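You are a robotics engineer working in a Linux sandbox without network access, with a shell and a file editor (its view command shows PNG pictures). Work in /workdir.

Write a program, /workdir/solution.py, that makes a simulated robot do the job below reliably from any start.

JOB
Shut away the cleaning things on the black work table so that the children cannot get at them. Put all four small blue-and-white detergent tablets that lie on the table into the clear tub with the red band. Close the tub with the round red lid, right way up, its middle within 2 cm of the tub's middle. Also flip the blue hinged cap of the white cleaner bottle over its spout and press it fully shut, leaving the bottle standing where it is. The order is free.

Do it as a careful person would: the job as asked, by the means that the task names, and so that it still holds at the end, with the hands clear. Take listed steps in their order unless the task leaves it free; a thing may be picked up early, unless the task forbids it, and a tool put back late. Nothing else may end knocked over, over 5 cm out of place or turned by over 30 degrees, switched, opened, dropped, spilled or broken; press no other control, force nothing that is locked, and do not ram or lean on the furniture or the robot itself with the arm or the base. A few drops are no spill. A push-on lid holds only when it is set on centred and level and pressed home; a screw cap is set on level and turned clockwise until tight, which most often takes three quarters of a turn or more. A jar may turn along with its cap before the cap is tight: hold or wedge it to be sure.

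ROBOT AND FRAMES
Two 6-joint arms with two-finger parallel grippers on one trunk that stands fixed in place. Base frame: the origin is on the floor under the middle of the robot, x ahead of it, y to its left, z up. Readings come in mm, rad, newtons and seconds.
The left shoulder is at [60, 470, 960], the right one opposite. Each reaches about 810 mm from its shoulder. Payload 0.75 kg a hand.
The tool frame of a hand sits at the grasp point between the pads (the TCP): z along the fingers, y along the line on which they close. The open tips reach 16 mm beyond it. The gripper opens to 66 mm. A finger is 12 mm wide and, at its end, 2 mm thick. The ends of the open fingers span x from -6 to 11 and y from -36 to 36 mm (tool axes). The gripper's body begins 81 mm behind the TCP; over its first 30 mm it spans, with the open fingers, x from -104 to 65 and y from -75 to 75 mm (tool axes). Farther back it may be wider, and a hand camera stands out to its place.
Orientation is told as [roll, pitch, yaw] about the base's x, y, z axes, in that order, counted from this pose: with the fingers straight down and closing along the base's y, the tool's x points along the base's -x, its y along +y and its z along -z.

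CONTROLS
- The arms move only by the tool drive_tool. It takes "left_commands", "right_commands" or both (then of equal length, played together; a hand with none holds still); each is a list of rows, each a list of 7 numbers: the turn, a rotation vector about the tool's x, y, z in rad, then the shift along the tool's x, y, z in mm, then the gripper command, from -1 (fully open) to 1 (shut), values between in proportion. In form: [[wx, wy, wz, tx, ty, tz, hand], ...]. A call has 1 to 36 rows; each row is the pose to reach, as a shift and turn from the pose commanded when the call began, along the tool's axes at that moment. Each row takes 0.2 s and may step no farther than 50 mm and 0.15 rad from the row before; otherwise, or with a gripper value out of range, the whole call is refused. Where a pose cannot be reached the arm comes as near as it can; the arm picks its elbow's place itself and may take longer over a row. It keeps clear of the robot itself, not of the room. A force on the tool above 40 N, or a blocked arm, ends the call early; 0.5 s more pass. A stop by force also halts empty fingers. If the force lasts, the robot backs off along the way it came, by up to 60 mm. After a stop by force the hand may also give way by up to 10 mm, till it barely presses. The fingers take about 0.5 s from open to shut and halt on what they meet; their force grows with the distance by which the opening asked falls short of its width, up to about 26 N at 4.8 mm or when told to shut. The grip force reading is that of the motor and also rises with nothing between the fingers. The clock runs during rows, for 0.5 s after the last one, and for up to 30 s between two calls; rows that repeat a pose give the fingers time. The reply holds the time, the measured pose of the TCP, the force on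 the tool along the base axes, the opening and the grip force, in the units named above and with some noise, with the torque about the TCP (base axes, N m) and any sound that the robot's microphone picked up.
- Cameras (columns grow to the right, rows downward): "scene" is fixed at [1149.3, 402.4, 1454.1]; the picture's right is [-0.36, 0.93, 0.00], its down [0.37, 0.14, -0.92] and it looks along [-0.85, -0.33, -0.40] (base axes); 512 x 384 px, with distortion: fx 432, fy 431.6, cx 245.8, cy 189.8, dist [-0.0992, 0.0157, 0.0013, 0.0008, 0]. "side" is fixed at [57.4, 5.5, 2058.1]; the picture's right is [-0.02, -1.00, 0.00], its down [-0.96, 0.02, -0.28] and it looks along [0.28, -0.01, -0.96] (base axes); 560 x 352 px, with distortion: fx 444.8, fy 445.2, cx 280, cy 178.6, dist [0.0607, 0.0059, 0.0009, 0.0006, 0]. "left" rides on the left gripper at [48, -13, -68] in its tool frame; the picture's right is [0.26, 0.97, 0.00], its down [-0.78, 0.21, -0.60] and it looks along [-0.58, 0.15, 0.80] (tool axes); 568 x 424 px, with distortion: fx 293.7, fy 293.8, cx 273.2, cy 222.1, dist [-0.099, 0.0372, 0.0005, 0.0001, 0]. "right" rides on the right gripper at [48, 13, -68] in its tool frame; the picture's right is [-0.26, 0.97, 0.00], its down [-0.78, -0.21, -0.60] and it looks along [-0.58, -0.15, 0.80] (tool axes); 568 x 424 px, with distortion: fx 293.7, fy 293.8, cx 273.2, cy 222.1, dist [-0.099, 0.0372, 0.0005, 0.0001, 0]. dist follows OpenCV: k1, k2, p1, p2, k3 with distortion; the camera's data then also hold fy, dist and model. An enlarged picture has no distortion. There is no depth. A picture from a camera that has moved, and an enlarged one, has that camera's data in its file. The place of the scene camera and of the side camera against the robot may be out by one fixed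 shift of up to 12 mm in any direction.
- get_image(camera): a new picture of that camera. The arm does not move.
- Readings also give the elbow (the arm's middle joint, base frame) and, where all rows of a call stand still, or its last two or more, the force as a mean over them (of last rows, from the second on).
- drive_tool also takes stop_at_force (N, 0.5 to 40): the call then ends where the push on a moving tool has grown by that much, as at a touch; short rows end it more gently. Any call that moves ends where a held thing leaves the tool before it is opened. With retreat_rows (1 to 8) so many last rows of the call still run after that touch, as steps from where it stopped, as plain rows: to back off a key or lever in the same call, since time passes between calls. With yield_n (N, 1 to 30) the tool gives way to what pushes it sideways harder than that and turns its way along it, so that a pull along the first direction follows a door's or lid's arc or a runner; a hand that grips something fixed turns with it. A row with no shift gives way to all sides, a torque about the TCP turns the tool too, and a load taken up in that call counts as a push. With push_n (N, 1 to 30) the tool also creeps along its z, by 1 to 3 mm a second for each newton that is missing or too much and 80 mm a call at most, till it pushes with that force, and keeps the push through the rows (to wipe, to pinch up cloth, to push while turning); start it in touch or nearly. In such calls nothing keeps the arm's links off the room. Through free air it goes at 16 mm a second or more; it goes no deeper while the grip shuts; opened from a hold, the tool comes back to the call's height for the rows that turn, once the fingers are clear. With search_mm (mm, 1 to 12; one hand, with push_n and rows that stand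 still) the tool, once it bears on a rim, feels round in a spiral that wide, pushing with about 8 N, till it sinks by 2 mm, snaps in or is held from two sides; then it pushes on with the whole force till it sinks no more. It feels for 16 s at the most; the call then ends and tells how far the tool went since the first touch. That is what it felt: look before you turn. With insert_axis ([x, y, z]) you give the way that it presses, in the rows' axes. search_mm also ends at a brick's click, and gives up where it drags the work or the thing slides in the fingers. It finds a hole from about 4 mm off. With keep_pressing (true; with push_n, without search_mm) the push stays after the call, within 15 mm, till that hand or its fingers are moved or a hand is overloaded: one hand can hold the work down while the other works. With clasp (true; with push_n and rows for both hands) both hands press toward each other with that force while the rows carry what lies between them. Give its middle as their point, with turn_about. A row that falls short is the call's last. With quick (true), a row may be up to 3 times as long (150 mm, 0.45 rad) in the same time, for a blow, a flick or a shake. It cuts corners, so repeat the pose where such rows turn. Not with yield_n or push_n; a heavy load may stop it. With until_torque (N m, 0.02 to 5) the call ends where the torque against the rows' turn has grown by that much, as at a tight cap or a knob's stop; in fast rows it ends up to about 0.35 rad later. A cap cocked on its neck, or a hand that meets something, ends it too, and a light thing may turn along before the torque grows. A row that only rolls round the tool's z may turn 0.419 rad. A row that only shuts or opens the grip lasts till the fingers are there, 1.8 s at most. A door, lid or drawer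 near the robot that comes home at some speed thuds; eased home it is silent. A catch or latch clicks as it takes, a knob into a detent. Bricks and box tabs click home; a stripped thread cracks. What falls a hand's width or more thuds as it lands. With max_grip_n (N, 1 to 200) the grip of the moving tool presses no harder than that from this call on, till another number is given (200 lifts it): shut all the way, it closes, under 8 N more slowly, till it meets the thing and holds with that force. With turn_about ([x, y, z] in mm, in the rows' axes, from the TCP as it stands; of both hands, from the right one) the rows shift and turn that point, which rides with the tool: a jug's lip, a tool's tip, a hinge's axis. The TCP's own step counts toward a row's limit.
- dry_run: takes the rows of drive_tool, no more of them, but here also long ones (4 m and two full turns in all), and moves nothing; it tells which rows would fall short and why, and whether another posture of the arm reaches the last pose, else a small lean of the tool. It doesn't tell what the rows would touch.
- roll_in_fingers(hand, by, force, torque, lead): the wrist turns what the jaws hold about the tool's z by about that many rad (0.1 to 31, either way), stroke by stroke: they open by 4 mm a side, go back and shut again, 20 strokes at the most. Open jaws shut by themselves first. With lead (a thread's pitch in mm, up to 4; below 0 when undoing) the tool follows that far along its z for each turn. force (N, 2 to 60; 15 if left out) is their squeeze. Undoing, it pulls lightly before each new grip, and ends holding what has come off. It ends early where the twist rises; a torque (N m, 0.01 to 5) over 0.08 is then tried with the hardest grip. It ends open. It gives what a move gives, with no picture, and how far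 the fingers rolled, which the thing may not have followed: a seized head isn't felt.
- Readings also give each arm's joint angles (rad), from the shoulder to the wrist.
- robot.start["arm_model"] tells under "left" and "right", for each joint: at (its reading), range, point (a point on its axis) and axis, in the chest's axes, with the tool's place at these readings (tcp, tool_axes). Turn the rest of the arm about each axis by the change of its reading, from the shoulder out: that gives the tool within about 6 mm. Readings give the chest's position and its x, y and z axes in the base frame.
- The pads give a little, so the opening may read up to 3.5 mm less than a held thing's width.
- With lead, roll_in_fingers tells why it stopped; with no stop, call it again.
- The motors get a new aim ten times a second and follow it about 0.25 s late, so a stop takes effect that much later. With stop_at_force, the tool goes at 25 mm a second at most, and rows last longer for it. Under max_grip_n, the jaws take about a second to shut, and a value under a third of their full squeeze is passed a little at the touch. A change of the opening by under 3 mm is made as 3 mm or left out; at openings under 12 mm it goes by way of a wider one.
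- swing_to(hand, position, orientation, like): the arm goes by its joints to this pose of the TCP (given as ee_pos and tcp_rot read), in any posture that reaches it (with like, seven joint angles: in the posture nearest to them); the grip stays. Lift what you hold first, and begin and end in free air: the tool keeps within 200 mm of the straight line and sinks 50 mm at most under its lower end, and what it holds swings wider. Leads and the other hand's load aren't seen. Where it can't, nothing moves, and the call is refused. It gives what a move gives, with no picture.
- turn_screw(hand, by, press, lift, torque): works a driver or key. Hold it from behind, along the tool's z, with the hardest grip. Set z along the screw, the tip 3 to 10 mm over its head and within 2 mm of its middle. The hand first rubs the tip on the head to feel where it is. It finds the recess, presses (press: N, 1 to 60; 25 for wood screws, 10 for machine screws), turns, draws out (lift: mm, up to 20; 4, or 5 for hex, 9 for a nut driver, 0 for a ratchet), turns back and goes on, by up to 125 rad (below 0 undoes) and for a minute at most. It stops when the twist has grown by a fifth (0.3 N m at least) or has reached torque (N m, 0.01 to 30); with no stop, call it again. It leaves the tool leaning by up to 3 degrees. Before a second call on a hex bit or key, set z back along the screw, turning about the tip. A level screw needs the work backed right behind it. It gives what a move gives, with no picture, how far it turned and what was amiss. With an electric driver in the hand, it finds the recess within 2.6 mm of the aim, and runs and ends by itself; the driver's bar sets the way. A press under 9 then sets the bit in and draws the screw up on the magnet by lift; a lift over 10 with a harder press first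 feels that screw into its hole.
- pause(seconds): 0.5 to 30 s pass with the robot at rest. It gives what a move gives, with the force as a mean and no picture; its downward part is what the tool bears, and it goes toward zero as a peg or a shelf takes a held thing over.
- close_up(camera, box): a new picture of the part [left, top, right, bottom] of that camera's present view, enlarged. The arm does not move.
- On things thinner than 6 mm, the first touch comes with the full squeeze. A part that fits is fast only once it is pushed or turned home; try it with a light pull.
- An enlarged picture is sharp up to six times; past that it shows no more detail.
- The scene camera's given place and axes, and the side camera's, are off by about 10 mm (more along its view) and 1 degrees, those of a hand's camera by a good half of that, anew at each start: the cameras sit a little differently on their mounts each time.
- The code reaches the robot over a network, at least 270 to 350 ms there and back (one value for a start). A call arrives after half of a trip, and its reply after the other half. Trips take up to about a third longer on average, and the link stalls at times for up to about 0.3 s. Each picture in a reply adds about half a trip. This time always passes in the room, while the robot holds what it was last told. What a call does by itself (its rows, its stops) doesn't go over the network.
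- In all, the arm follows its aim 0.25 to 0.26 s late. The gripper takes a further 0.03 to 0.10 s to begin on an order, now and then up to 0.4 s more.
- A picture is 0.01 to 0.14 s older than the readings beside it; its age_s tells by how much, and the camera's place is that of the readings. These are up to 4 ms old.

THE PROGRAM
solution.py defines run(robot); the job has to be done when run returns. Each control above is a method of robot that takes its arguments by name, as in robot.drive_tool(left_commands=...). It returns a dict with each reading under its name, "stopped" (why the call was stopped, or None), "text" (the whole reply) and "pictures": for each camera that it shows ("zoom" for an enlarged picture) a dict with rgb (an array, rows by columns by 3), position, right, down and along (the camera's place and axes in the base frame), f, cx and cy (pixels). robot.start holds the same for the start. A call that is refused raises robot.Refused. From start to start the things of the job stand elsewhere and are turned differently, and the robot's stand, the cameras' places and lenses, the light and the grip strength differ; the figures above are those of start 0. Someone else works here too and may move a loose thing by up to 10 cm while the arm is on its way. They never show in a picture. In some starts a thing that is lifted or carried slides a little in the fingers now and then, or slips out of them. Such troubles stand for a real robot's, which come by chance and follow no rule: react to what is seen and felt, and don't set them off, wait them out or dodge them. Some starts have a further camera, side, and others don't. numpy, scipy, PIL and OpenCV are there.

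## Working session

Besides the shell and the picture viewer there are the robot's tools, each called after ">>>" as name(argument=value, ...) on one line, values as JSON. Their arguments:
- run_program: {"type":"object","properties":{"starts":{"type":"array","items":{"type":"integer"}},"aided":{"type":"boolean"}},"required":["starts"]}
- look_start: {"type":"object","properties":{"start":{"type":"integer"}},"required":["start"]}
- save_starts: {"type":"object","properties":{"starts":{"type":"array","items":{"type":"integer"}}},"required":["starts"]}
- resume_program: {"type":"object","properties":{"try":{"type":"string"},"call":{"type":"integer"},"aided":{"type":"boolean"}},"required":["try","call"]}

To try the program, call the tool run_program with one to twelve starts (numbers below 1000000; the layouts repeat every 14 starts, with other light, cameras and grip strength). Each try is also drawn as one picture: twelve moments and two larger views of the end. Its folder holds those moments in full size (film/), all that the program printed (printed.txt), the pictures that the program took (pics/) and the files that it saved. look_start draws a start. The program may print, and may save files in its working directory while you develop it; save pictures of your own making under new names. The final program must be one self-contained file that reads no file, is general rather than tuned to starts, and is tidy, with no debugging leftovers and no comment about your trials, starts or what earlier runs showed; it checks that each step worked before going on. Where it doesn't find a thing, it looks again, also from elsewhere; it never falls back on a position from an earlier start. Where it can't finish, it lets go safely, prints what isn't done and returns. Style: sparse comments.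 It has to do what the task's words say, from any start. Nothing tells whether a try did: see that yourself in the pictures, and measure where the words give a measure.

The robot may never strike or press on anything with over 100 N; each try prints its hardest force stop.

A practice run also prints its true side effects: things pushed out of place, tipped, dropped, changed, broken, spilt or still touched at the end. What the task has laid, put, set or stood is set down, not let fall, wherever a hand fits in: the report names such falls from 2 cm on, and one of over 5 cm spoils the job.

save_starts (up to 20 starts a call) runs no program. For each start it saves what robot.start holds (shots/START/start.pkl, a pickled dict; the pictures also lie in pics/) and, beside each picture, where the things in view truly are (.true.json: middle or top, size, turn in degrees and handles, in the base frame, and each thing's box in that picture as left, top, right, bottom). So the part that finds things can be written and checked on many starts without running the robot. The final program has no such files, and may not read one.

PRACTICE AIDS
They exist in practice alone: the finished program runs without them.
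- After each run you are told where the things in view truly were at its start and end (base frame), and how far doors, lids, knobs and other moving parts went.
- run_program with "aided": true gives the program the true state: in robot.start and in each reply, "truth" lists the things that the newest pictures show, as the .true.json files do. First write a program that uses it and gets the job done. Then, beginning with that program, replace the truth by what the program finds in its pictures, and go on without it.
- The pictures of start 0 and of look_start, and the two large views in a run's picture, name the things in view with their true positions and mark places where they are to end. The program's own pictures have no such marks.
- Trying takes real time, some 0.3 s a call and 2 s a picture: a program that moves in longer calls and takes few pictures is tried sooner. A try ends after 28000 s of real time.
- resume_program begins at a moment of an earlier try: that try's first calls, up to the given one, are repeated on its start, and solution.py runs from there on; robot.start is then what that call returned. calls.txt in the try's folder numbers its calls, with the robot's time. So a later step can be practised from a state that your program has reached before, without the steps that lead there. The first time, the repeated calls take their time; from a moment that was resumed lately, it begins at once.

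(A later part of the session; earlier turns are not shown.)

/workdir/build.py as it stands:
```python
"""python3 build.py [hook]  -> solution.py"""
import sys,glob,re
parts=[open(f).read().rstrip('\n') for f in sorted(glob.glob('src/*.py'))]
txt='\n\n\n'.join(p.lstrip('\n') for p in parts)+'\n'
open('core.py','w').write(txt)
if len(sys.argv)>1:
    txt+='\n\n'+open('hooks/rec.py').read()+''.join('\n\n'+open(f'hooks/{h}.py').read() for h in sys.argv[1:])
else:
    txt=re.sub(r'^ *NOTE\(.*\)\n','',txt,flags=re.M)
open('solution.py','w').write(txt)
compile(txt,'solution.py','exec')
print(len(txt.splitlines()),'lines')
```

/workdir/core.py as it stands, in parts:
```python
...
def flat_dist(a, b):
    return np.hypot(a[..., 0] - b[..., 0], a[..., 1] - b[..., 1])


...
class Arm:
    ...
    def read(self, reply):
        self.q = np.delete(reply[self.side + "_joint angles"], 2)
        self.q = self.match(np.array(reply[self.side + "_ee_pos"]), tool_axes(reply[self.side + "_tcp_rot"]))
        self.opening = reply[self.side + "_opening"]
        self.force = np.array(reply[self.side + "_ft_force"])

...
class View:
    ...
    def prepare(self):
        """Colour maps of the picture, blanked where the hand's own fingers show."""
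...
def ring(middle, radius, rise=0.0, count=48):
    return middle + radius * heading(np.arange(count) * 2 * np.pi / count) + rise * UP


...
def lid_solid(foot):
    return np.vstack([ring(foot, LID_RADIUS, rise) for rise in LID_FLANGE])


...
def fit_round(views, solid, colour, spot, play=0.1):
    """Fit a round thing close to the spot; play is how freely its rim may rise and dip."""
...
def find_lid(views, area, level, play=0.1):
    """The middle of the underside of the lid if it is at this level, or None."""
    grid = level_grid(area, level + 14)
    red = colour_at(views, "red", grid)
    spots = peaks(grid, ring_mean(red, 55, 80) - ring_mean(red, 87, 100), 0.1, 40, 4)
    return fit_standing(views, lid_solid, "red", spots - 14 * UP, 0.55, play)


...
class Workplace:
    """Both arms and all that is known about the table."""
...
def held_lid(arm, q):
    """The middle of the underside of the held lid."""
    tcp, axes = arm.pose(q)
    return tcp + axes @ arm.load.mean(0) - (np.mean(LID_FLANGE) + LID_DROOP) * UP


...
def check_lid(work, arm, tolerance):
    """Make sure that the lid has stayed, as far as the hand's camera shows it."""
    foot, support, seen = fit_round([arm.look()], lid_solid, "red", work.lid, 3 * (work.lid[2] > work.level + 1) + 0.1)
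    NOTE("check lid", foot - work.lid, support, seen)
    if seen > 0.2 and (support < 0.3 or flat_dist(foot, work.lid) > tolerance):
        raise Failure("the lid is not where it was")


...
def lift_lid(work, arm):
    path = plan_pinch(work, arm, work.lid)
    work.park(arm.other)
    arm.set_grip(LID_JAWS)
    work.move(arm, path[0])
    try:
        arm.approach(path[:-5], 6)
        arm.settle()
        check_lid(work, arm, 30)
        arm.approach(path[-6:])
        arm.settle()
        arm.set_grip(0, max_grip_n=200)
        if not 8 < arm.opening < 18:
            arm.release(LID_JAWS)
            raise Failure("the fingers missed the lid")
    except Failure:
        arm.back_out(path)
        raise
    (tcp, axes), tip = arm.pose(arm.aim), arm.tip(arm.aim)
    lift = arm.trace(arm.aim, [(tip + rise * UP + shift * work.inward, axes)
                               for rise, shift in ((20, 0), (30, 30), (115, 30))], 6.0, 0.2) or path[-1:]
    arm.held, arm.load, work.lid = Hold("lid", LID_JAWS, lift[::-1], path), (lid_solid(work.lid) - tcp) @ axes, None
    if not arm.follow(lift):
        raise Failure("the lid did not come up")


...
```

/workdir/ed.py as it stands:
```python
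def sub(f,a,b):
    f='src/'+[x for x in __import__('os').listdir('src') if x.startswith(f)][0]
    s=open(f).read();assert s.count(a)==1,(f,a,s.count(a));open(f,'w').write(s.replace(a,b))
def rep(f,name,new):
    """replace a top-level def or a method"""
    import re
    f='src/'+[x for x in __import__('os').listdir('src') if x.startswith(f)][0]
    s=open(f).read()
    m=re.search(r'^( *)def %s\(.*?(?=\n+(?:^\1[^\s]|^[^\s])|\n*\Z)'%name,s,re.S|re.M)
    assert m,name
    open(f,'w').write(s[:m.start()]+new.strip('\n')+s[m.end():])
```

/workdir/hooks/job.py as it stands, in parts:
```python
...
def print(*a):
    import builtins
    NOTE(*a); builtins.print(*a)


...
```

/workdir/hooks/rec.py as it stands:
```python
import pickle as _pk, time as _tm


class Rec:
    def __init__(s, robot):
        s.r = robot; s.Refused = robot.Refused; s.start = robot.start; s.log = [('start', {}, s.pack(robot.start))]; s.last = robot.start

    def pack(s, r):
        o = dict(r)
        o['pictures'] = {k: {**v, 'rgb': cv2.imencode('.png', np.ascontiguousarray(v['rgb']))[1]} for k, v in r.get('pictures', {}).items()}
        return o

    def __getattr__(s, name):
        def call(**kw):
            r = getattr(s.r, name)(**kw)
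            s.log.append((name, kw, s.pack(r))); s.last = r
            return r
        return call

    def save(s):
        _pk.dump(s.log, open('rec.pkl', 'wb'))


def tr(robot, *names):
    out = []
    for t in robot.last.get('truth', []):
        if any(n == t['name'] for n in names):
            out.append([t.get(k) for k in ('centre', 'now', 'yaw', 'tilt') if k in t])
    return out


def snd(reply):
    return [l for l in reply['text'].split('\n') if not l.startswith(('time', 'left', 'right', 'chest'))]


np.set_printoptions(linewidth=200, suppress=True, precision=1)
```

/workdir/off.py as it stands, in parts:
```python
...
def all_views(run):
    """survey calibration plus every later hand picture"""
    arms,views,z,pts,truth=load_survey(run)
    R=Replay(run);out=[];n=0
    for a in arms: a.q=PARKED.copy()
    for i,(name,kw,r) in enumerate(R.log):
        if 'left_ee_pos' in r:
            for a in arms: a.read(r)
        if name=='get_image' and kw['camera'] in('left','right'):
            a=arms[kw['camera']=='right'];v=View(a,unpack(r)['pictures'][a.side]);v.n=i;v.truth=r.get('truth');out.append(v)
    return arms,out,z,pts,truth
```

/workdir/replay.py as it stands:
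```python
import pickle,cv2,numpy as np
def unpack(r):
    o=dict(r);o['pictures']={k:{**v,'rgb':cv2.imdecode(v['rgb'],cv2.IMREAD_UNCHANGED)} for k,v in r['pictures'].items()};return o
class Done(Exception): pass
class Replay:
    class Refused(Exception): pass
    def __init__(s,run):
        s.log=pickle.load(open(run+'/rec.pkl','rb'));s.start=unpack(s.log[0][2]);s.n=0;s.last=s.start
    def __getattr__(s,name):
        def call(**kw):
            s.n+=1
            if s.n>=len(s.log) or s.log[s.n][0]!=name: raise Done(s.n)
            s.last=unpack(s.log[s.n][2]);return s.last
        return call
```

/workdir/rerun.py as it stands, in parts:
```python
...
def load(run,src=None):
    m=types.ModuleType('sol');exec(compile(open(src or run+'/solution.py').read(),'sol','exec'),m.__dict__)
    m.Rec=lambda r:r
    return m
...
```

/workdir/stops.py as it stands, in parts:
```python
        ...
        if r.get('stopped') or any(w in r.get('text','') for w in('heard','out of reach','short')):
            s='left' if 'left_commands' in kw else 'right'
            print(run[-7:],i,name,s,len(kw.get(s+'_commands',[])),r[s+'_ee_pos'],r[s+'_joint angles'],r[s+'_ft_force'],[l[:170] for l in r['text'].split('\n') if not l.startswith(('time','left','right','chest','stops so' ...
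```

View /workdir/v.png

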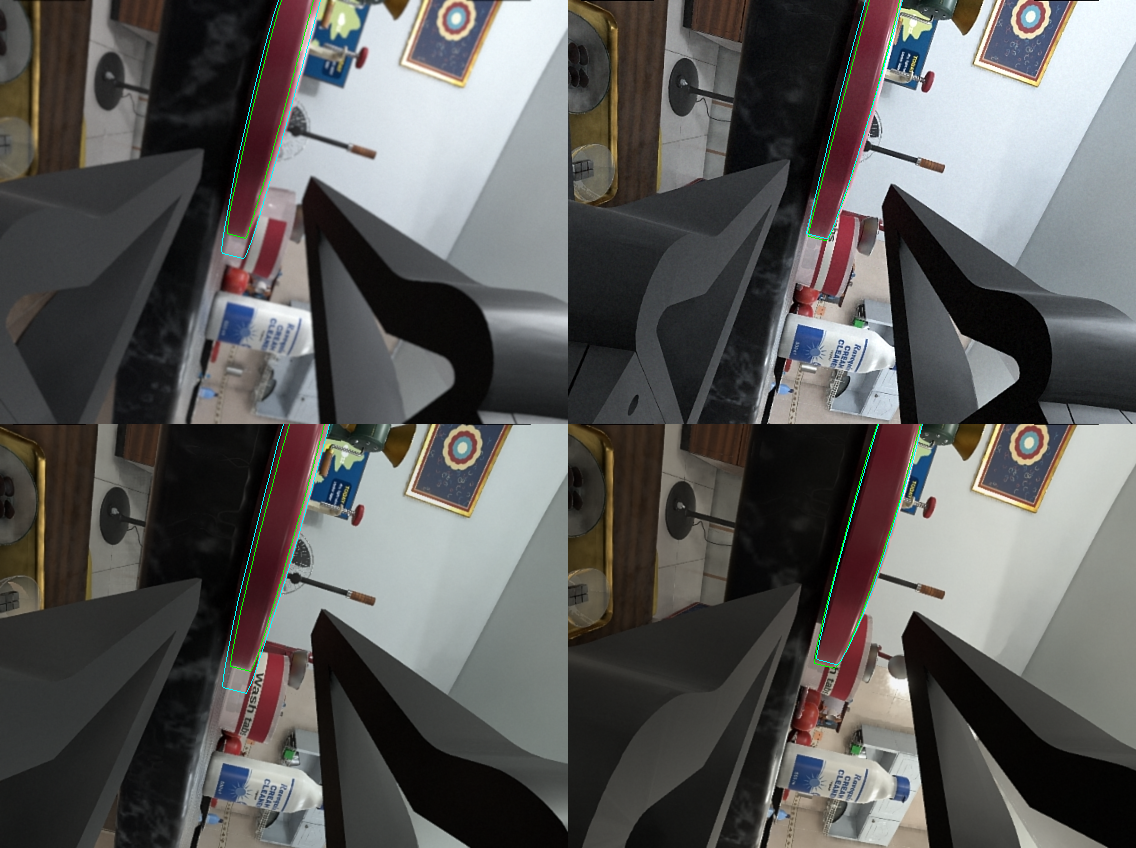

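```bash
cd /workdir; cat > t.py <<'EOF'
from off import *
import glob
core.NOTE=lambda *a:None
D=[]
if os.path.exists('pinchviews.pkl'): D=pickle.load(open('pinchviews.pkl','rb'))
else:
  for run in sorted(glob.glob('runs/023*')):
    arms,views,z,pts,truth=all_views(run)
    notes=open(run+'/notes.txt').read().splitlines()
    lid0=find_lid(views[:20],Workplace.AREA,z);t0=Replay(run).start['truth']
    sh=lid0-next(t['centre'] for t in t0 if t['name']=='red tub lid')+[0,0,9]
    n=[int(l.split()[0]) for l in notes if 'check lid' in l][-1]
    v=[v for v in views if v.n<n][-1]
    R=Replay(run);tr={t['name']:np.array(t['centre']) for l in R.log[:n] for t in l[2].get('truth',[])}
    lid=tr['red tub lid']+sh-[0,0,9];v.prepare();v.arm=None
    D.append((v,lid))
  pickle.dump(D,open('pinchviews.pkl','wb'))
for r0,r1 in ((0,0),(70,0),(70,70),(76,76),(80,76),(80,80),(83,80)):
    def solid(f): return np.vstack([lid_solid(f)]+[ring(f,r0,0)]*(r0>0)+[ring(f,r1,18)]*(r1>0))
    out=[fit_round([v],solid,'red',lid) for v,lid in D]
    print(r0,r1,' '.join('%3.0f,%3.0f/%.1f'%(*(o[0]-d[1])[:2],o[1]) for o,d in zip(out,D)))
EOF
python3 t.py
```

```text
0 0 -22, -1/0.8  -9, -0/0.9 -11, 10/0.8 -12,  0/0.7   2,  2/0.8 -15,  8/0.9 -11,  8/0.9 -25,  0/0.6   1,  6/0.8 -14,  6/0.9 -14,  9/0.9  -7,  2/0.9
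70 0  -9,  4/0.7  -4, -2/0.5  -1,  2/0.6  -3,  3/0.7  -7,  5/0.7  13,  4/0.8  17,  1/0.9  -0, -1/0.7  -9,  6/0.6  -2,  1/0.6  21, -6/0.8  12, -1/0.4
70 70  -4,  1/0.7  -2, -2/0.6   3, -2/0.6  -1,  2/0.7  -7,  5/0.7  17,  3/0.8  16,  3/0.8   1, -0/0.5  -7,  4/0.6   2,  0/0.7  -0,  3/0.6  10,  1/0.3
76 76   3,  1/0.8   3,  2/0.6   8, -5/0.6   1,  4/0.6  -3,  2/0.6  21, -0/0.9  -2,  4/0.6   2, -1/0.5  -3,  4/0.6   6, -1/0.6   2,  3/0.5  13, -2/0.3
80 76   4, -1/0.7   3,  0/0.6   9, -6/0.6   2,  0/0.6  -2,  2/0.5  23,  3/0.8   1,  2/0.6   2, -1/0.5  -3,  4/0.7   0,  6/0.6   4,  1/0.5  16, -2/0.3
80 80   6, -2/0.7   1,  9/0.6  11, -7/0.6   4, -0/0.6   1,  1/0.5  26,  1/0.8   3,  2/0.5   5, -2/0.5   1,  3/0.6   4,  9/0.6   5,  1/0.5  20, -2/0.3
83 80   8, -1/0.7   7,  3/0.4  12, -9/0.5   5,  0/0.6   1,  1/0.5  27,  5/0.8   1,  3/0.6   8,  4/0.5   2,  3/0.6   4, -1/0.6   6, -0/0.4  17,  1/0.3
```

```bash
cd /workdir; cat > e1.py <<'EOF'
from ed import *
sub('g_','check_lid(work, arm, 30)','check_lid(work, arm, 42)')
EOF
python3 e1.py; cat > hooks/f_drop.py <<'EOF'
def MODE():
    c = next(t for t in _R[0].start['truth'] if t['name'] == 'detergent tub')['centre']
    return {(519, 75): 60, (498, 149): 90, (589, 80): 130, (487, 122): 150, (502, 65): 75, (524, 172): 45}.get((int(c[0]), int(c[1])), 100)


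def FAULT(w, arm, q, share):
    if arm.held.name != 'lid' or _S.get('lid'):
        return False
    lid = held_lid(arm, q)
    _S['lid'] = lid[2] > w.level + 60 and flat_dist(lid, w.tub) < MODE()
    return _S['lid']
EOF
python3 build.py job fault f_drop
```

```text
1829 lines
```

>>> run_program(starts=[42,44,45,46,47,49,43,53], aided=true)

```text
start 42: the program ran to its end; ended at 1082 s after 484 calls; force stops 0; side effects: none; picture: runs/028_start42/film.png
truly, at the start (base frame, mm): detergent tablet middle [339.0, -39.0, 936.0], turned -159.0 degrees; detergent tub middle [519.0, 75.0, 966.0], turned -99.0 degrees; detergent tablet middle [323.0, 107.0, 936.0], turned -94.0 degrees; detergent tablet middle [603.0, 237.0, 936.0], turned -112.0 degrees; detergent tablet middle [380.0, -87.0, 936.0], turned 4.0 degrees; red tub lid middle [407.0, 359.0, 937.0], turned 120.0 degrees; cream cleaner flip lid middle [530.0, -70.0, 1142.0], turned to 150.0 degrees (shut 0.0, open 150.0); brass pestle middle [575.0, 635.0, 998.0], turned -90.0 degrees; sour cherry middle [593.0, 401.0, 942.0], turned -90.0 degrees; sour cherry middle [593.0, 378.0, 942.0], turned -90.0 degrees; saucer middle [605.0, 390.0, 937.0], turned -90.0 degrees; sour cherry middle [616.0, 401.0, 942.0], turned -90.0 degrees; side plate middle [620.0, -455.0, 937.0], turned -90.0 degrees; sour cherry middle [616.0, 378.0, 942.0], turned -90.0 degrees; brass mortar middle [640.0, 540.0, 964.0], turned -90.0 degrees; pomegranate half middle [650.0, -294.0, 947.0], turned -90.0 degrees
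truly, at the end (base frame, mm): detergent tablet middle [550.0, 75.0, 940.0], turned -52.0 degrees; detergent tub middle [520.0, 75.0, 966.0], turned -98.0 degrees; detergent tablet middle [530.0, 48.0, 940.0], turned 119.0 degrees; detergent tablet middle [551.0, 80.0, 956.0], turned -34.0 degrees; detergent tablet middle [534.0, 46.0, 956.0], turned -61.0 degrees; red tub lid middle [395.0, 132.0, 971.0], turned 107.0 degrees; cream cleaner flip lid middle [490.0, -70.0, 1138.0], turned to -0.0 degrees (shut 0.0, open 150.0); brass pestle middle [575.0, 635.0, 998.0], turned -90.0 degrees; sour cherry middle [593.0, 401.0, 942.0], turned -90.0 degrees; sour cherry middle [593.0, 378.0, 942.0], turned -90.0 degrees; saucer middle [605.0, 390.0, 937.0], turned -90.0 degrees; side plate middle [620.0, -455.0, 937.0], turned -90.0 degrees; sour cherry middle [616.0, 401.0, 942.0], turned -90.0 degrees; sour cherry middle [616.0, 378.0, 942.0], turned -90.0 degrees; brass mortar middle [640.0, 540.0, 964.0], turned -90.0 degrees; pomegranate half middle [650.0, -294.0, 947.0], turned -90.0 degrees
truly, parts that move: cream cleaner flip lid turns from 0 (shut) to 150 (open) degrees: 150 at the start, -0 to 150 on the way, -0 at the end; cherry stoner plunger slides from 0 (shut) to 22 (open) mm: -0 at the start, -0 to -0 on the way, -0 at the end; press lever turns from 0 (shut) to 62 (open) degrees: 0 at the start, 0 to 0 on the way, 0 at the end
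Setback: the lid slipped out.
Setback: the tub or its lid was not found.
Setback: the tub or its lid was not found.
Setback: the tub or its lid was not found.
Setback: the tub or its lid was not found.
Setback: the tub or its lid was not found.
Setback: the tub or its lid was not found.
Setback: the tub or its lid was not found.
Not done: the tub is not closed.

start 44: the program ran to its end; ended at 794 s after 327 calls; force stops 0; side effects: none; picture: runs/028_start44/film.png
truly, at the start (base frame, mm): detergent tablet middle [259.0, 123.0, 936.0], turned 147.0 degrees; detergent tub middle [498.0, 149.0, 966.0], turned -14.0 degrees; detergent tablet middle [288.0, 178.0, 936.0], turned 70.0 degrees; detergent tablet middle [493.0, 335.0, 936.0], turned -114.0 degrees; detergent tablet middle [270.0, -29.0, 936.0], turned -123.0 degrees; red tub lid middle [311.0, 328.0, 937.0], turned -96.0 degrees; cream cleaner flip lid middle [480.0, -20.0, 1142.0], turned to 150.0 degrees (shut 0.0, open 150.0); sour cherry middle [543.0, 451.0, 942.0], turned -90.0 degrees; sour cherry middle [543.0, 428.0, 942.0], turned -90.0 degrees; saucer middle [555.0, 440.0, 937.0], turned -90.0 degrees; sour cherry middle [566.0, 451.0, 942.0], turned -90.0 degrees; sour cherry middle [566.0, 428.0, 942.0], turned -90.0 degrees; side plate middle [570.0, -405.0, 937.0], turned -90.0 degrees; brass pestle middle [525.0, 685.0, 998.0], turned -90.0 degrees; brass mortar middle [590.0, 590.0, 964.0], turned -90.0 degrees; cherry stoner plunger middle [680.0, 430.0, 1071.0], slid to -0.0 (shut 0.0, open 22.0)
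truly, at the end (base frame, mm): detergent tablet middle [479.0, 144.0, 956.0], turned 84.0 degrees; detergent tub middle [499.0, 150.0, 966.0], turned -14.0 degrees; detergent tablet middle [481.0, 143.0, 940.0], turned 174.0 degrees; detergent tablet middle [524.0, 157.0, 940.0], turned 4.0 degrees; detergent tablet middle [530.0, 156.0, 956.0], turned 4.0 degrees; red tub lid middle [499.0, 145.0, 1012.0], turned -68.0 degrees; cream cleaner flip lid middle [440.0, -20.0, 1138.0], turned to -0.0 degrees (shut 0.0, open 150.0); sour cherry middle [543.0, 451.0, 942.0], turned -90.0 degrees; sour cherry middle [543.0, 428.0, 942.0], turned -90.0 degrees; saucer middle [555.0, 440.0, 937.0], turned -90.0 degrees; sour cherry middle [566.0, 451.0, 942.0], turned -90.0 degrees; sour cherry middle [566.0, 428.0, 942.0], turned -90.0 degrees; brass pestle middle [525.0, 685.0, 998.0], turned -90.0 degrees; side plate middle [570.0, -405.0, 937.0], turned -90.0 degrees; brass mortar middle [590.0, 590.0, 964.0], turned -90.0 degrees; cherry stoner plunger middle [680.0, 430.0, 1071.0], slid to -0.0 (shut 0.0, open 22.0)
truly, parts that move: cream cleaner flip lid turns from 0 (shut) to 150 (open) degrees: 150 at the start, -0 to 150 on the way, -0 at the end; cherry stoner plunger slides from 0 (shut) to 22 (open) mm: -0 at the start, -0 to -0 on the way, -0 at the end; press lever turns from 0 (shut) to 62 (open) degrees: 0 at the start, 0 to 0 on the way, 0 at the end
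Setback: the lid slipped out.
Setback: the lid slipped out.
Done.

start 45: the program ran to its end; ended at 609 s after 255 calls; force stops 0; side effects: none; picture: runs/028_start45/film.png
truly, at the start (base frame, mm): detergent tablet middle [402.0, 17.0, 936.0], turned 44.0 degrees; detergent tub middle [589.0, 80.0, 966.0], turned 82.0 degrees; detergent tablet middle [475.0, 67.0, 936.0], turned -12.0 degrees; detergent tablet middle [651.0, 242.0, 936.0], turned 143.0 degrees; detergent tablet middle [358.0, -114.0, 936.0], turned 174.0 degrees; red tub lid middle [437.0, 313.0, 937.0], turned -156.0 degrees; cream cleaner flip lid middle [580.0, -70.0, 1142.0], turned to 150.0 degrees (shut 0.0, open 150.0); brass pestle middle [625.0, 635.0, 998.0], turned -90.0 degrees; sour cherry middle [643.0, 401.0, 942.0], turned -90.0 degrees; sour cherry middle [643.0, 378.0, 942.0], turned -90.0 degrees; saucer middle [655.0, 390.0, 937.0], turned -90.0 degrees; sour cherry middle [666.0, 401.0, 942.0], turned -90.0 degrees; sour cherry middle [666.0, 378.0, 942.0], turned -90.0 degrees; side plate middle [670.0, -455.0, 937.0], turned -90.0 degrees; brass mortar middle [690.0, 540.0, 964.0], turned -90.0 degrees
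truly, at the end (base frame, mm): detergent tablet middle [577.0, 43.0, 940.0], turned -17.0 degrees; detergent tub middle [590.0, 79.0, 966.0], turned 83.0 degrees; detergent tablet middle [619.0, 69.0, 940.0], turned -17.0 degrees; detergent tablet middle [619.0, 68.0, 956.0], turned 164.0 degrees; detergent tablet middle [626.0, 68.0, 972.0], turned 163.0 degrees; red tub lid middle [588.0, 76.0, 1012.0], turned 98.0 degrees; cream cleaner flip lid middle [540.0, -70.0, 1138.0], turned to 0.0 degrees (shut 0.0, open 150.0); brass pestle middle [625.0, 635.0, 998.0], turned -90.0 degrees; sour cherry middle [643.0, 401.0, 942.0], turned -90.0 degrees; sour cherry middle [643.0, 378.0, 942.0], turned -90.0 degrees; saucer middle [655.0, 390.0, 937.0], turned -90.0 degrees; sour cherry middle [666.0, 401.0, 942.0], turned -90.0 degrees; sour cherry middle [666.0, 378.0, 942.0], turned -90.0 degrees; side plate middle [670.0, -455.0, 937.0], turned -90.0 degrees; brass mortar middle [690.0, 540.0, 964.0], turned -90.0 degrees
truly, parts that move: cream cleaner flip lid turns from 0 (shut) to 150 (open) degrees: 150 at the start, 0 to 150 on the way, 0 at the end; cherry stoner plunger slides from 0 (shut) to 22 (open) mm: -0 at the start, -0 to -0 on the way, -0 at the end; press lever turns from 0 (shut) to 62 (open) degrees: 0 at the start, 0 to 0 on the way, 0 at the end
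Setback: the lid slipped out.
Done.

start 46: the program ran to its end; ended at 618 s after 256 calls; force stops 0; side effects: none; picture: runs/028_start46/film.png
truly, at the start (base frame, mm): detergent tablet middle [368.0, -15.0, 936.0], turned -119.0 degrees; detergent tub middle [487.0, 122.0, 966.0], turned -87.0 degrees; detergent tablet middle [285.0, 162.0, 936.0], turned -95.0 degrees; detergent tablet middle [505.0, 256.0, 936.0], turned -49.0 degrees; detergent tablet middle [245.0, -111.0, 936.0], turned -107.0 degrees; red tub lid middle [372.0, 353.0, 937.0], turned 8.0 degrees; cream cleaner flip lid middle [480.0, -70.0, 1142.0], turned to 150.0 degrees (shut 0.0, open 150.0); brass pestle middle [525.0, 635.0, 998.0], turned -90.0 degrees; sour cherry middle [543.0, 401.0, 942.0], turned -90.0 degrees; sour cherry middle [543.0, 378.0, 942.0], turned -90.0 degrees; saucer middle [555.0, 390.0, 937.0], turned -90.0 degrees; side plate middle [570.0, -455.0, 937.0], turned -90.0 degrees; sour cherry middle [566.0, 401.0, 942.0], turned -90.0 degrees; sour cherry middle [566.0, 378.0, 942.0], turned -90.0 degrees; brass mortar middle [590.0, 540.0, 964.0], turned -90.0 degrees; cherry stoner plunger middle [680.0, 380.0, 1071.0], slid to -0.0 (shut 0.0, open 22.0)
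truly, at the end (base frame, mm): detergent tablet middle [481.0, 136.0, 956.0], turned -147.0 degrees; detergent tub middle [487.0, 122.0, 966.0], turned -87.0 degrees; detergent tablet middle [499.0, 104.0, 940.0], turned -147.0 degrees; detergent tablet middle [482.0, 134.0, 940.0], turned -48.0 degrees; detergent tablet middle [506.0, 103.0, 956.0], turned -78.0 degrees; red tub lid middle [485.0, 121.0, 1011.0], turned 20.0 degrees; cream cleaner flip lid middle [440.0, -70.0, 1138.0], turned to -0.0 degrees (shut 0.0, open 150.0); brass pestle middle [525.0, 635.0, 998.0], turned -90.0 degrees; sour cherry middle [543.0, 401.0, 942.0], turned -90.0 degrees; sour cherry middle [543.0, 378.0, 942.0], turned -90.0 degrees; saucer middle [555.0, 390.0, 937.0], turned -90.0 degrees; sour cherry middle [566.0, 401.0, 942.0], turned -90.0 degrees; side plate middle [570.0, -455.0, 937.0], turned -90.0 degrees; sour cherry middle [566.0, 378.0, 942.0], turned -90.0 degrees; brass mortar middle [590.0, 540.0, 964.0], turned -90.0 degrees; cherry stoner plunger middle [680.0, 380.0, 1071.0], slid to -0.0 (shut 0.0, open 22.0)
truly, parts that move: cream cleaner flip lid turns from 0 (shut) to 150 (open) degrees: 150 at the start, -0 to 150 on the way, -0 at the end; cherry stoner plunger slides from 0 (shut) to 22 (open) mm: -0 at the start, -0 to -0 on the way, -0 at the end; press lever turns from 0 (shut) to 62 (open) degrees: 0 at the start, 0 to 0 on the way, 0 at the end
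Setback: the lid slipped out.
Done.

start 47: the program ran to its end; ended at 585 s after 240 calls; force stops 0; side effects: none; picture: runs/028_start47/film.png
truly, at the start (base frame, mm): detergent tablet middle [243.0, 68.0, 936.0], turned 107.0 degrees; detergent tub middle [502.0, 65.0, 966.0], turned -178.0 degrees; detergent tablet middle [238.0, 127.0, 936.0], turned -47.0 degrees; detergent tablet middle [495.0, 192.0, 936.0], turned -6.0 degrees; detergent tablet middle [333.0, -75.0, 936.0], turned 159.0 degrees; red tub lid middle [330.0, 259.0, 937.0], turned -179.0 degrees; cream cleaner flip lid middle [480.0, -70.0, 1142.0], turned to 150.0 degrees (shut 0.0, open 150.0); brass pestle middle [525.0, 635.0, 998.0], turned -90.0 degrees; sour cherry middle [543.0, 401.0, 942.0], turned -90.0 degrees; sour cherry middle [543.0, 378.0, 942.0], turned -90.0 degrees; saucer middle [555.0, 390.0, 937.0], turned -90.0 degrees; sour cherry middle [566.0, 401.0, 942.0], turned -90.0 degrees; side plate middle [570.0, -455.0, 937.0], turned -90.0 degrees; sour cherry middle [566.0, 378.0, 942.0], turned -90.0 degrees; brass mortar middle [590.0, 540.0, 964.0], turned -90.0 degrees; cherry stoner plunger middle [680.0, 380.0, 1071.0], slid to -0.0 (shut 0.0, open 22.0)
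truly, at the end (base frame, mm): detergent tablet middle [515.0, 36.0, 940.0], turned -61.0 degrees; detergent tub middle [502.0, 65.0, 966.0], turned -178.0 degrees; detergent tablet middle [527.0, 79.0, 940.0], turned 91.0 degrees; detergent tablet middle [527.0, 86.0, 956.0], turned -5.0 degrees; detergent tablet middle [514.0, 42.0, 956.0], turned 117.0 degrees; red tub lid middle [497.0, 67.0, 1012.0], turned -160.0 degrees; cream cleaner flip lid middle [440.0, -70.0, 1138.0], turned to 0.0 degrees (shut 0.0, open 150.0); brass pestle middle [525.0, 635.0, 998.0], turned -90.0 degrees; sour cherry middle [543.0, 401.0, 942.0], turned -90.0 degrees; sour cherry middle [543.0, 378.0, 942.0], turned -90.0 degrees; saucer middle [555.0, 390.0, 937.0], turned -90.0 degrees; sour cherry middle [566.0, 401.0, 942.0], turned -90.0 degrees; side plate middle [570.0, -455.0, 937.0], turned -90.0 degrees; sour cherry middle [566.0, 378.0, 942.0], turned -90.0 degrees; brass mortar middle [590.0, 540.0, 964.0], turned -90.0 degrees; cherry stoner plunger middle [680.0, 380.0, 1071.0], slid to -0.0 (shut 0.0, open 22.0)
truly, parts that move: cream cleaner flip lid turns from 0 (shut) to 150 (open) degrees: 150 at the start, 0 to 150 on the way, 0 at the end; cherry stoner plunger slides from 0 (shut) to 22 (open) mm: -0 at the start, -0 to -0 on the way, -0 at the end; press lever turns from 0 (shut) to 62 (open) degrees: 0 at the start, 0 to 0 on the way, 0 at the end
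Setback: the lid slipped out.
Done.

start 49: the program ran to its end; ended at 702 s after 290 calls; force stops 0; side effects: none; picture: runs/028_start49/film.png
truly, at the start (base frame, mm): detergent tablet middle [399.0, 51.0, 936.0], turned 152.0 degrees; detergent tub middle [524.0, 172.0, 966.0], turned 23.0 degrees; detergent tablet middle [400.0, 110.0, 936.0], turned 145.0 degrees; detergent tablet middle [548.0, 363.0, 936.0], turned -124.0 degrees; detergent tablet middle [453.0, -63.0, 936.0], turned 96.0 degrees; red tub lid middle [386.0, 420.0, 937.0], turned 131.0 degrees; cream cleaner flip lid middle [530.0, 30.0, 1142.0], turned to 150.0 degrees (shut 0.0, open 150.0); sour cherry middle [593.0, 478.0, 942.0], turned -90.0 degrees; sour cherry middle [593.0, 501.0, 942.0], turned -90.0 degrees; saucer middle [605.0, 490.0, 937.0], turned -90.0 degrees; sour cherry middle [616.0, 478.0, 942.0], turned -90.0 degrees; sour cherry middle [616.0, 501.0, 942.0], turned -90.0 degrees; side plate middle [620.0, -355.0, 937.0], turned -90.0 degrees; brass pestle middle [575.0, 735.0, 998.0], turned -90.0 degrees; brass mortar middle [640.0, 640.0, 964.0], turned -90.0 degrees; cherry stoner plunger middle [730.0, 480.0, 1071.0], slid to -0.0 (shut 0.0, open 22.0)
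truly, at the end (base frame, mm): detergent tablet middle [538.0, 148.0, 956.0], turned 108.0 degrees; detergent tub middle [524.0, 172.0, 966.0], turned 24.0 degrees; detergent tablet middle [511.0, 177.0, 940.0], turned 148.0 degrees; detergent tablet middle [537.0, 155.0, 940.0], turned 58.0 degrees; detergent tablet middle [555.0, 184.0, 943.0], turned -57.0 degrees; red tub lid middle [520.0, 172.0, 1012.0], turned 132.0 degrees; cream cleaner flip lid middle [490.0, 30.0, 1138.0], turned to -0.0 degrees (shut 0.0, open 150.0); sour cherry middle [593.0, 478.0, 942.0], turned -90.0 degrees; sour cherry middle [593.0, 501.0, 942.0], turned -90.0 degrees; saucer middle [605.0, 490.0, 937.0], turned -90.0 degrees; sour cherry middle [616.0, 478.0, 942.0], turned -90.0 degrees; sour cherry middle [616.0, 501.0, 942.0], turned -90.0 degrees; side plate middle [620.0, -355.0, 937.0], turned -90.0 degrees; brass pestle middle [575.0, 735.0, 998.0], turned -90.0 degrees; brass mortar middle [640.0, 640.0, 964.0], turned -90.0 degrees; cherry stoner plunger middle [730.0, 480.0, 1071.0], slid to -0.0 (shut 0.0, open 22.0)
truly, parts that move: cream cleaner flip lid turns from 0 (shut) to 150 (open) degrees: 150 at the start, -0 to 150 on the way, -0 at the end; cherry stoner plunger slides from 0 (shut) to 22 (open) mm: -0 at the start, -0 to -0 on the way, -0 at the end; press lever turns from 0 (shut) to 62 (open) degrees: 0 at the start, 0 to 0 on the way, 0 at the end
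Setback: the lid is not where it was.
Setback: the lid slipped out.
Done.

start 43: the program ran to its end; ended at 668 s after 272 calls; force stops 0; side effects: none; picture: runs/028_start43/film.png
truly, at the start (base frame, mm): detergent tablet middle [432.0, -164.0, 936.0], turned 155.0 degrees; detergent tub middle [501.0, -31.0, 966.0], turned 175.0 degrees; detergent tablet middle [397.0, -94.0, 936.0], turned -58.0 degrees; detergent tablet middle [525.0, 204.0, 936.0], turned -54.0 degrees; detergent tablet middle [344.0, -289.0, 936.0], turned -21.0 degrees; red tub lid middle [360.0, 224.0, 937.0], turned 131.0 degrees; cream cleaner flip lid middle [530.0, -170.0, 1142.0], turned to 150.0 degrees (shut 0.0, open 150.0); brass pestle middle [575.0, 535.0, 998.0], turned -90.0 degrees; cream cleaner middle [490.0, -170.0, 1031.0], turned -90.0 degrees; brass mortar middle [640.0, 440.0, 964.0], turned -90.0 degrees; side plate middle [620.0, -555.0, 937.0], turned -90.0 degrees; sour cherry middle [593.0, 301.0, 942.0], turned -90.0 degrees; sour cherry middle [593.0, 278.0, 942.0], turned -90.0 degrees; tea glass middle [580.0, -240.0, 969.0], turned -90.0 degrees; pomegranate half middle [650.0, -394.0, 947.0], turned -90.0 degrees; saucer middle [605.0, 290.0, 937.0], turned -90.0 degrees
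truly, at the end (base frame, mm): detergent tablet middle [509.0, -6.0, 940.0], turned -17.0 degrees; detergent tub middle [501.0, -31.0, 966.0], turned 175.0 degrees; detergent tablet middle [538.0, -31.0, 956.0], turned -85.0 degrees; detergent tablet middle [506.0, -6.0, 956.0], turned -9.0 degrees; detergent tablet middle [531.0, -35.0, 940.0], turned -176.0 degrees; red tub lid middle [501.0, -31.0, 1011.0], turned -165.0 degrees; cream cleaner flip lid middle [490.0, -170.0, 1138.0], turned to 0.0 degrees (shut 0.0, open 150.0); brass pestle middle [575.0, 535.0, 998.0], turned -90.0 degrees; cream cleaner middle [490.0, -170.0, 1031.0], turned -90.0 degrees; brass mortar middle [640.0, 440.0, 964.0], turned -90.0 degrees; sour cherry middle [593.0, 301.0, 942.0], turned -90.0 degrees; side plate middle [620.0, -555.0, 937.0], turned -90.0 degrees; sour cherry middle [593.0, 278.0, 942.0], turned -90.0 degrees; tea glass middle [580.0, -240.0, 969.0], turned -90.0 degrees; saucer middle [605.0, 290.0, 937.0], turned -90.0 degrees; sour cherry middle [616.0, 301.0, 942.0], turned -90.0 degrees
truly, parts that move: cream cleaner flip lid turns from 0 (shut) to 150 (open) degrees: 150 at the start, 0 to 150 on the way, 0 at the end; cherry stoner plunger slides from 0 (shut) to 22 (open) mm: -0 at the start, -0 to -0 on the way, -0 at the end; press lever turns from 0 (shut) to 62 (open) degrees: 0 at the start, 0 to 0 on the way, 0 at the end
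Setback: the lid slipped out.
Done.

start 53: the program ran to its end; ended at 732 s after 308 calls; force stops 0; side effects: none; picture: runs/028_start53/film.png
truly, at the start (base frame, mm): detergent tablet middle [314.0, 205.0, 936.0], turned 62.0 degrees; detergent tub middle [442.0, 121.0, 966.0], turned -109.0 degrees; detergent tablet middle [247.0, 261.0, 936.0], turned 162.0 degrees; detergent tablet middle [559.0, 264.0, 936.0], turned -44.0 degrees; detergent tablet middle [302.0, -125.0, 936.0], turned 117.0 degrees; red tub lid middle [309.0, 414.0, 937.0], turned -56.0 degrees; cream cleaner flip lid middle [480.0, -20.0, 1142.0], turned to 150.0 degrees (shut 0.0, open 150.0); sour cherry middle [543.0, 451.0, 942.0], turned -90.0 degrees; sour cherry middle [543.0, 428.0, 942.0], turned -90.0 degrees; saucer middle [555.0, 440.0, 937.0], turned -90.0 degrees; sour cherry middle [566.0, 451.0, 942.0], turned -90.0 degrees; sour cherry middle [566.0, 428.0, 942.0], turned -90.0 degrees; brass pestle middle [525.0, 685.0, 998.0], turned -90.0 degrees; side plate middle [570.0, -405.0, 937.0], turned -90.0 degrees; brass mortar middle [590.0, 590.0, 964.0], turned -90.0 degrees; cherry stoner plunger middle [680.0, 430.0, 1071.0], slid to -0.0 (shut 0.0, open 22.0)
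truly, at the end (base frame, mm): detergent tablet middle [457.0, 94.0, 940.0], turned 119.0 degrees; detergent tub middle [442.0, 121.0, 966.0], turned -109.0 degrees; detergent tablet middle [437.0, 136.0, 940.0], turned -72.0 degrees; detergent tablet middle [472.0, 145.0, 951.0], turned -141.0 degrees; detergent tablet middle [455.0, 92.0, 956.0], turned 138.0 degrees; red tub lid middle [439.0, 119.0, 1012.0], turned -51.0 degrees; cream cleaner flip lid middle [440.0, -20.0, 1138.0], turned to -0.0 degrees (shut 0.0, open 150.0); sour cherry middle [543.0, 451.0, 942.0], turned -90.0 degrees; sour cherry middle [543.0, 428.0, 942.0], turned -90.0 degrees; saucer middle [555.0, 440.0, 937.0], turned -90.0 degrees; sour cherry middle [566.0, 451.0, 942.0], turned -90.0 degrees; sour cherry middle [566.0, 428.0, 942.0], turned -90.0 degrees; brass pestle middle [525.0, 685.0, 998.0], turned -90.0 degrees; side plate middle [570.0, -405.0, 937.0], turned -90.0 degrees; brass mortar middle [590.0, 590.0, 964.0], turned -90.0 degrees; cherry stoner plunger middle [680.0, 430.0, 1071.0], slid to -0.0 (shut 0.0, open 22.0)
truly, parts that move: cream cleaner flip lid turns from 0 (shut) to 150 (open) degrees: 150 at the start, -0 to 150 on the way, -0 at the end; cherry stoner plunger slides from 0 (shut) to 22 (open) mm: -0 at the start, -0 to -0 on the way, -0 at the end; press lever turns from 0 (shut) to 62 (open) degrees: 0 at the start, 0 to 0 on the way, 0 at the end
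Setback: the lid is not where it was.
Setback: the lid is not where it was.
Done.
```

```bash
cd /workdir; for s in 44 53 49; do echo "== $s"; awk '/check lid/{p=1} p' runs/028_start$s/notes.txt; done; echo == 42; grep -A3 INJECT runs/028_start42/notes.txt
```

```text
== 44
 148 check lid [-1.1  0.1 -1. ] 0.92 0.67
 151 check lid [-1.5 -0.1 -0.5] 0.94 0.6
 154    again red [3.5 4.3 0. ] 0.99
 159 check lid [-21.8   9.4  -0.4] 0.88 0.55
 164 Setback: the lid slipped out.
 212 check lid [-0.6  0.7 -0.9] 0.98 0.73
 215 check lid [-0.4  0.7 -0.5] 0.86 0.6
 218    again red [ 4.6 -0.7  0. ] 1.0
 224 check lid [-14.    6.   -0.1] 0.84 0.63
 235    again red [2.3 2.  0. ] 0.73
 237    again white [-2.4 -0.2  0. ] 0.94
 239 INJECT drop lid [ 344.5  155.8 1065.3]
 240 Setback: the lid slipped out.
 288 check lid [ 0.2 -0.2 -1.1] 1.0 0.48
 291 check lid [0. 0. 0.] 0.0 0.12
 294    again red [-1.7  3.4  0. ] 1.0
 299 check lid [-12.3   0.3  -0.5] 0.75 0.67
 310    again red [1.  1.7 0. ] 0.78
 312    again white [-2.3 -0.6  0. ] 0.94
 323    again red [ 2.9 -4.6  0. ] 0.91
 327    again white [1.9 0.6 0. ] 0.79
 327 closed [ 1.  -5.3 75. ]
 328 Done.
== 53
 150 check lid [-0.2  0.5 -0.9] 1.0 0.63
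 153 check lid [0. 0. 0.] 0.0 0.47
 154 Setback: the lid is not where it was.
 201 check lid [-0.8  0.3 -1. ] 1.0 0.63
 204 check lid [-0.1  0.3 -0.2] 1.0 0.55
 208    again red [4.5 5.1 0. ] 0.99
 213 check lid [-6.9  1.9 -1. ] 0.91 0.78
 220 INJECT drop lid [ 290.   134.2 1065.7]
 225    again red None 0.45
 225 Setback: the lid is not where it was.
 281 check lid [-4.4  0.9 -0.7] 0.83 0.8
 291    again red [-1.2 -1.5  0. ] 0.87
 293    again white [-3.9 -0.6  0. ] 0.95
 304    again red [ 0.5 -2.2  0. ] 1.0
 308    again white [3.6 0.4 0. ] 0.78
 308 closed [-3.1 -2.6 75. ]
 309 Done.
== 49
 144 check lid [ 0.1  1.1 -0.3] 1.0 0.67
 147 check lid [0. 0. 0.] 0.0 0.28
 148 Setback: the lid is not where it was.
 195 check lid [-0.3  1.2  0.2] 0.97 0.65
 198 check lid [-0.4  0.8  0.2] 0.94 0.57
 201    again red [4.6 3.8 0. ] 0.96
 206 check lid [-26.6  -5.7   0.5] 0.7 0.73
 217    again red [0.1 0.2 0. ] 0.81
 219    again white [-3.7 -0.9  0. ] 0.99
 221 INJECT drop lid [ 412.9  161.8 1072.7]
 222 Setback: the lid slipped out.
 268    again white [43.9 -7.6  0. ] 0.37
 272    again red [ 0.6 -0.2  0. ] 0.99
 276    again white [-0.   1.5  0. ] 0.89
 276 closed [-43.2   5.9  75. ]
 278 check lid [0.3 0.1 0.3] 0.85 0.65
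 281 check lid [ 0.7 -0.3  0.3] 0.51 0.58
 286    again red [-3.8 -1.   0. ] 0.94
 290    again white [ 0.3 -0.4  0. ] 0.77
 290 closed [-4.2 -0.6 75. ]
 291 Done.
== 42
 174 INJECT drop lid [ 390.    72.4 1068. ]
 175 Setback: the lid slipped out.
 221 Setback: the tub or its lid was not found.
 265 Setback: the tub or its lid was not found.
```

View /workdir/runs/028_start42/film.png

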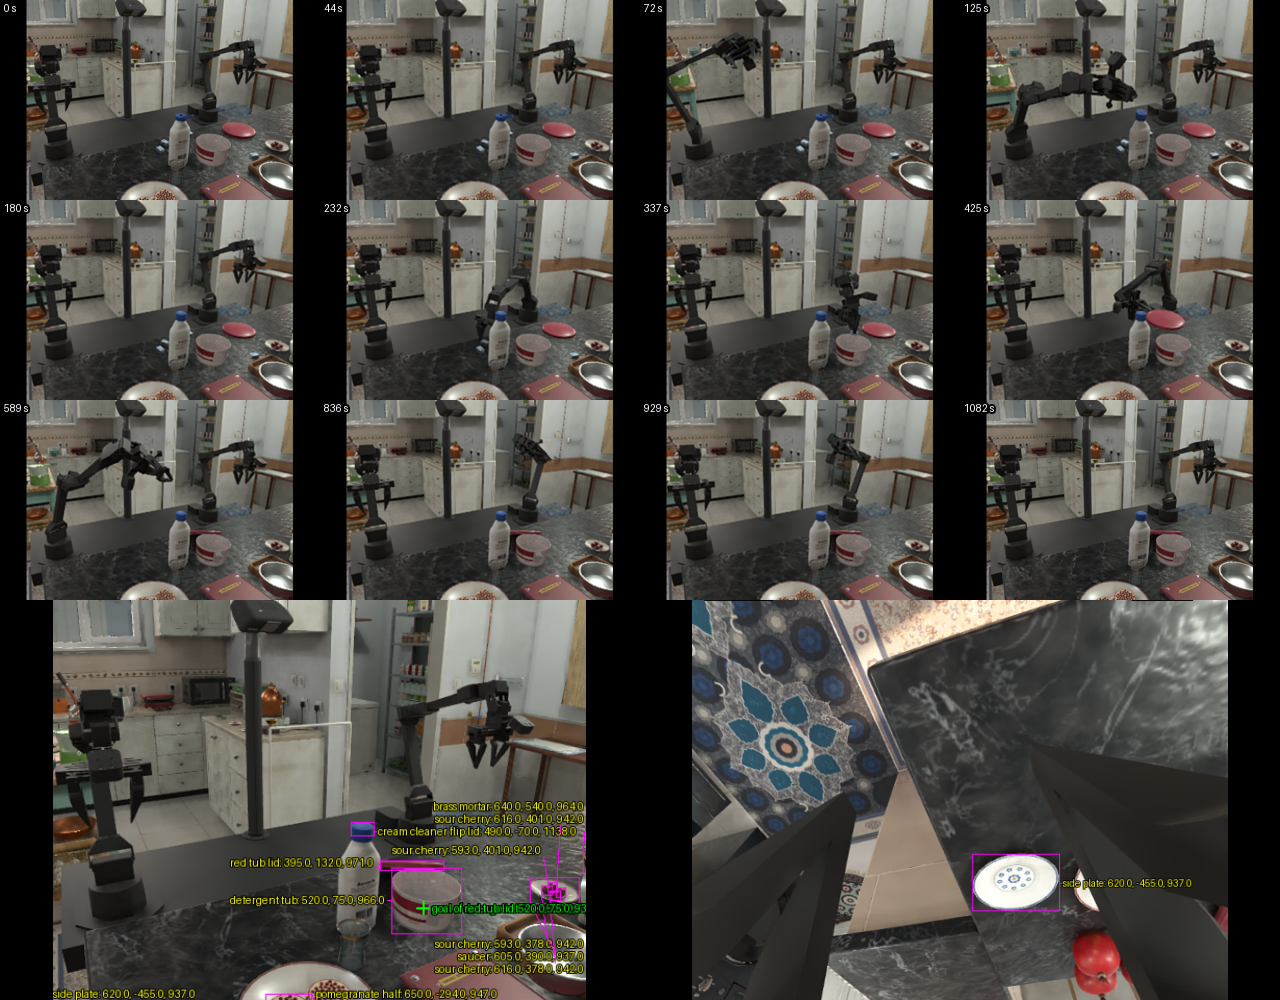

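```bash
cd /workdir; for r in runs/02[0-8]_*; do [ -s $r/notes.txt ] && echo -n "${r#*start}:$(grep ' press ' $r/notes.txt | tail -1 | awk '{print $3"/"$NF}') "; done; echo; for r in runs/023_* runs/028_*; do echo "${r#runs/}: $(grep ' packed ' $r/notes.txt | awk '{printf "%s@%d ", $3, $(NF-1)}')"; done | column -c 160; grep -h -B3 -A3 "slipped" runs/02[0-3]_*/notes.txt | head -30; sed -n 158,166p runs/028_start44/calls.txt | cut -c1-200
```

```text
28:8/1 29:4/1 30:8/1 31:16/1 32:6/1 33:16/1 34:16/1 35:6/1 36:16/1 37:6/1 38:6/1 39:8/1 40:6/1 41:6/1 42:13/1 43:8/1 44:13/1 45:8/1 46:10/1 47:6/1 48:8/1 49:10/1 50:6/1 51:6/1 52:8/1 53:8/1 42:10/1 44:10/1 45:6/1 46:6/1 47:6/1 49:10/1 42:8/1 44:10/1 45:8/1 46:6/1 47:6/1 49:10/1 42:13/1 44:16/1 45:6/1 46:8/1 47:6/1 49:10/1 50:8/1 42:13/1 43:6/1 44:13/1 45:8/1 46:8/1 47:4/1 49:10/1 53:8/1 
158 392.8 s get_image
159 394.3 s drive_tool
160 395.8 s drive_tool
161 397.5 s drive_tool
162 403.4 s drive_tool
163 405.7 s pause
164 411.0 s drive_tool
165 412.9 s drive_tool
166 416.3 s drive_toolbash: column: command not found
```

```bash
cd /workdir; for r in runs/023_* runs/028_*; do echo -n "${r#*start}: $(grep ' packed ' $r/notes.txt | awk '{printf "%s ", $3}')| "; done; echo; cat > t.py <<'EOF'
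from off import *
import glob
for run in sorted(glob.glob('runs/02[0-8]_*')):
    try: notes=open(run+'/notes.txt').read().splitlines()
    except: continue
    for i,l in enumerate(notes):
        if 'slipped' in l and 'INJECT' not in notes[i-1]:
            n=int(l.split()[0]);R=Replay(run);print(run,l)
            for name,kw,r in R.log[n-3:n]:
                print('  ',name,len(kw.get('left_commands',[])),r.get('left_ee_pos'),r.get('left_opening'),r['text'][:260].replace('\n',' / '))
            print('  ',[ (t['centre']) for x in R.log[n:n+12] for t in x[2].get('truth',[]) if t['name']=='red tub lid'][:1])
EOF
python3 t.py; grep ' press ' runs/027_start44/notes.txt
```

```text
42: 5 9 4 10 | 43: 6 10 13 9 | 44: 3 5 10 4 | 45: 11 7 25 15 | 46: 4 4 4 10 | 47: 5 5 12 7 | 48: 5 7 5 4 | 49: 4 4 11 10 | 50: 3 5 4 7 | 51: 5 8 29 14 | 52: 6 8 8 6 | 53: 2 5 5 12 | 42: 5 9 4 10 | 43: 6 7 14 14 | 44: 3 5 5 4 | 45: 11 7 21 32 | 46: 4 4 4 7 | 47: 5 8 4 14 | 49: 4 9 4 14 | 53: 2 5 5 13 | 
runs/027_start42  229 Setback: the lid slipped out.
   drive_tool 3 [230.3, 270.0, 941.4] 13.5 time: 536.6 / left_ee_pos: [230.3, 270.0, 941.4] / left_tcp_rot: [1.512, 0.028, -1.344] / left_ft_force: [-0.7, -5.1, -0.4] / left_mean force: [-0.45, -6.0, -2.64] / left_ft_torque: [-0.01, 0.08, 0.0] / left_opening: 13.5 / left_finger_force: 32.2 / left_joint angles: [1.669,
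   drive_tool 26 [259.2, 269.7, 1051.4] 0.0 time: 543.0 / left_ee_pos: [259.2, 269.7, 1051.4] / left_tcp_rot: [1.513, 0.024, -1.346] / left_ft_force: [0.1, -0.2, -0.2] / left_ft_torque: [0.01, -0.12, -0.06] / left_opening: 0.0 / left_finger_force: 25.0 / left_joint angles: [1.552, -0.12, 0.0, 2.429, -1.388, 1.684, 0.
   pause 0 [259.2, 269.8, 1051.4] 0.0 time: 545.4 / left_ee_pos: [259.2, 269.8, 1051.4] / left_tcp_rot: [1.513, 0.024, -1.346] / left_ft_force: [-0.3, -0.4, 0.6] / left_mean force: [0.19, -0.38, 0.13] / left_ft_torque: [0.02, -0.1, -0.02] / left_opening: 0.0 / left_finger_force: 25.6 / left_joint angles: [1.552, 
   [[351.0, 269.0, 937.0]]
runs/028_start44  164 Setback: the lid slipped out.
   drive_tool 3 [184.7, 278.7, 943.5] 13.1 time: 397.5 / left_ee_pos: [184.7, 278.7, 943.5] / left_tcp_rot: [1.527, -0.052, -1.295] / left_ft_force: [-4.0, -7.1, 0.9] / left_mean force: [-3.39, -8.17, -2.32] / left_ft_torque: [0.15, -0.4, 0.12] / left_opening: 13.1 / left_finger_force: 32.6 / left_joint angles: [1.838
   drive_tool 26 [214.4, 279.5, 1038.2] 0.0 time: 403.4 / left_ee_pos: [214.4, 279.5, 1038.2] / left_tcp_rot: [1.515, -0.052, -1.295] / left_ft_force: [0.3, -1.5, 0.2] / left_ft_torque: [0.05, -0.27, 0.06] / left_opening: 0.0 / left_finger_force: 24.2 / left_joint angles: [1.723, -0.075, 0.0, 2.442, -1.22, 1.822, 0.9
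   pause 0 [214.4, 279.6, 1038.0] 0.0 time: 405.7 / left_ee_pos: [214.4, 279.6, 1038.0] / left_tcp_rot: [1.515, -0.052, -1.295] / left_ft_force: [-0.3, -1.0, -1.3] / left_mean force: [-0.27, -1.01, -0.14] / left_ft_torque: [0.0, -0.28, 0.04] / left_opening: 0.0 / left_finger_force: 24.2 / left_joint angles: [1.72
   [[311.0, 300.0, 937.0]]
  76   press 2 [-1.1 -0.6  2.9] [15.6 20.3 13.8] 0
  77   press 4 [-1.5 -0.8  2.5] [-3.7 -3.3  4.7] 0
  78   press 6 [-1.3 -0.5  2.4] [-12.8 -11.3  -0.3] 0
  79   press 8 [-1.3 -0.4  2.1] [-13.4 -13.    0.5] 0
  80   press 10 [-1.3 -0.6  1.9] [-11.2  -9.8   4.9] 0
  81   press 13 [-1.4 -0.5  1.3] [-14.2 -13.5   5.4] 0
  82   press 16 [-1.7 -0.8 -0.7] [-0.4  2.6 29.1] 1
```

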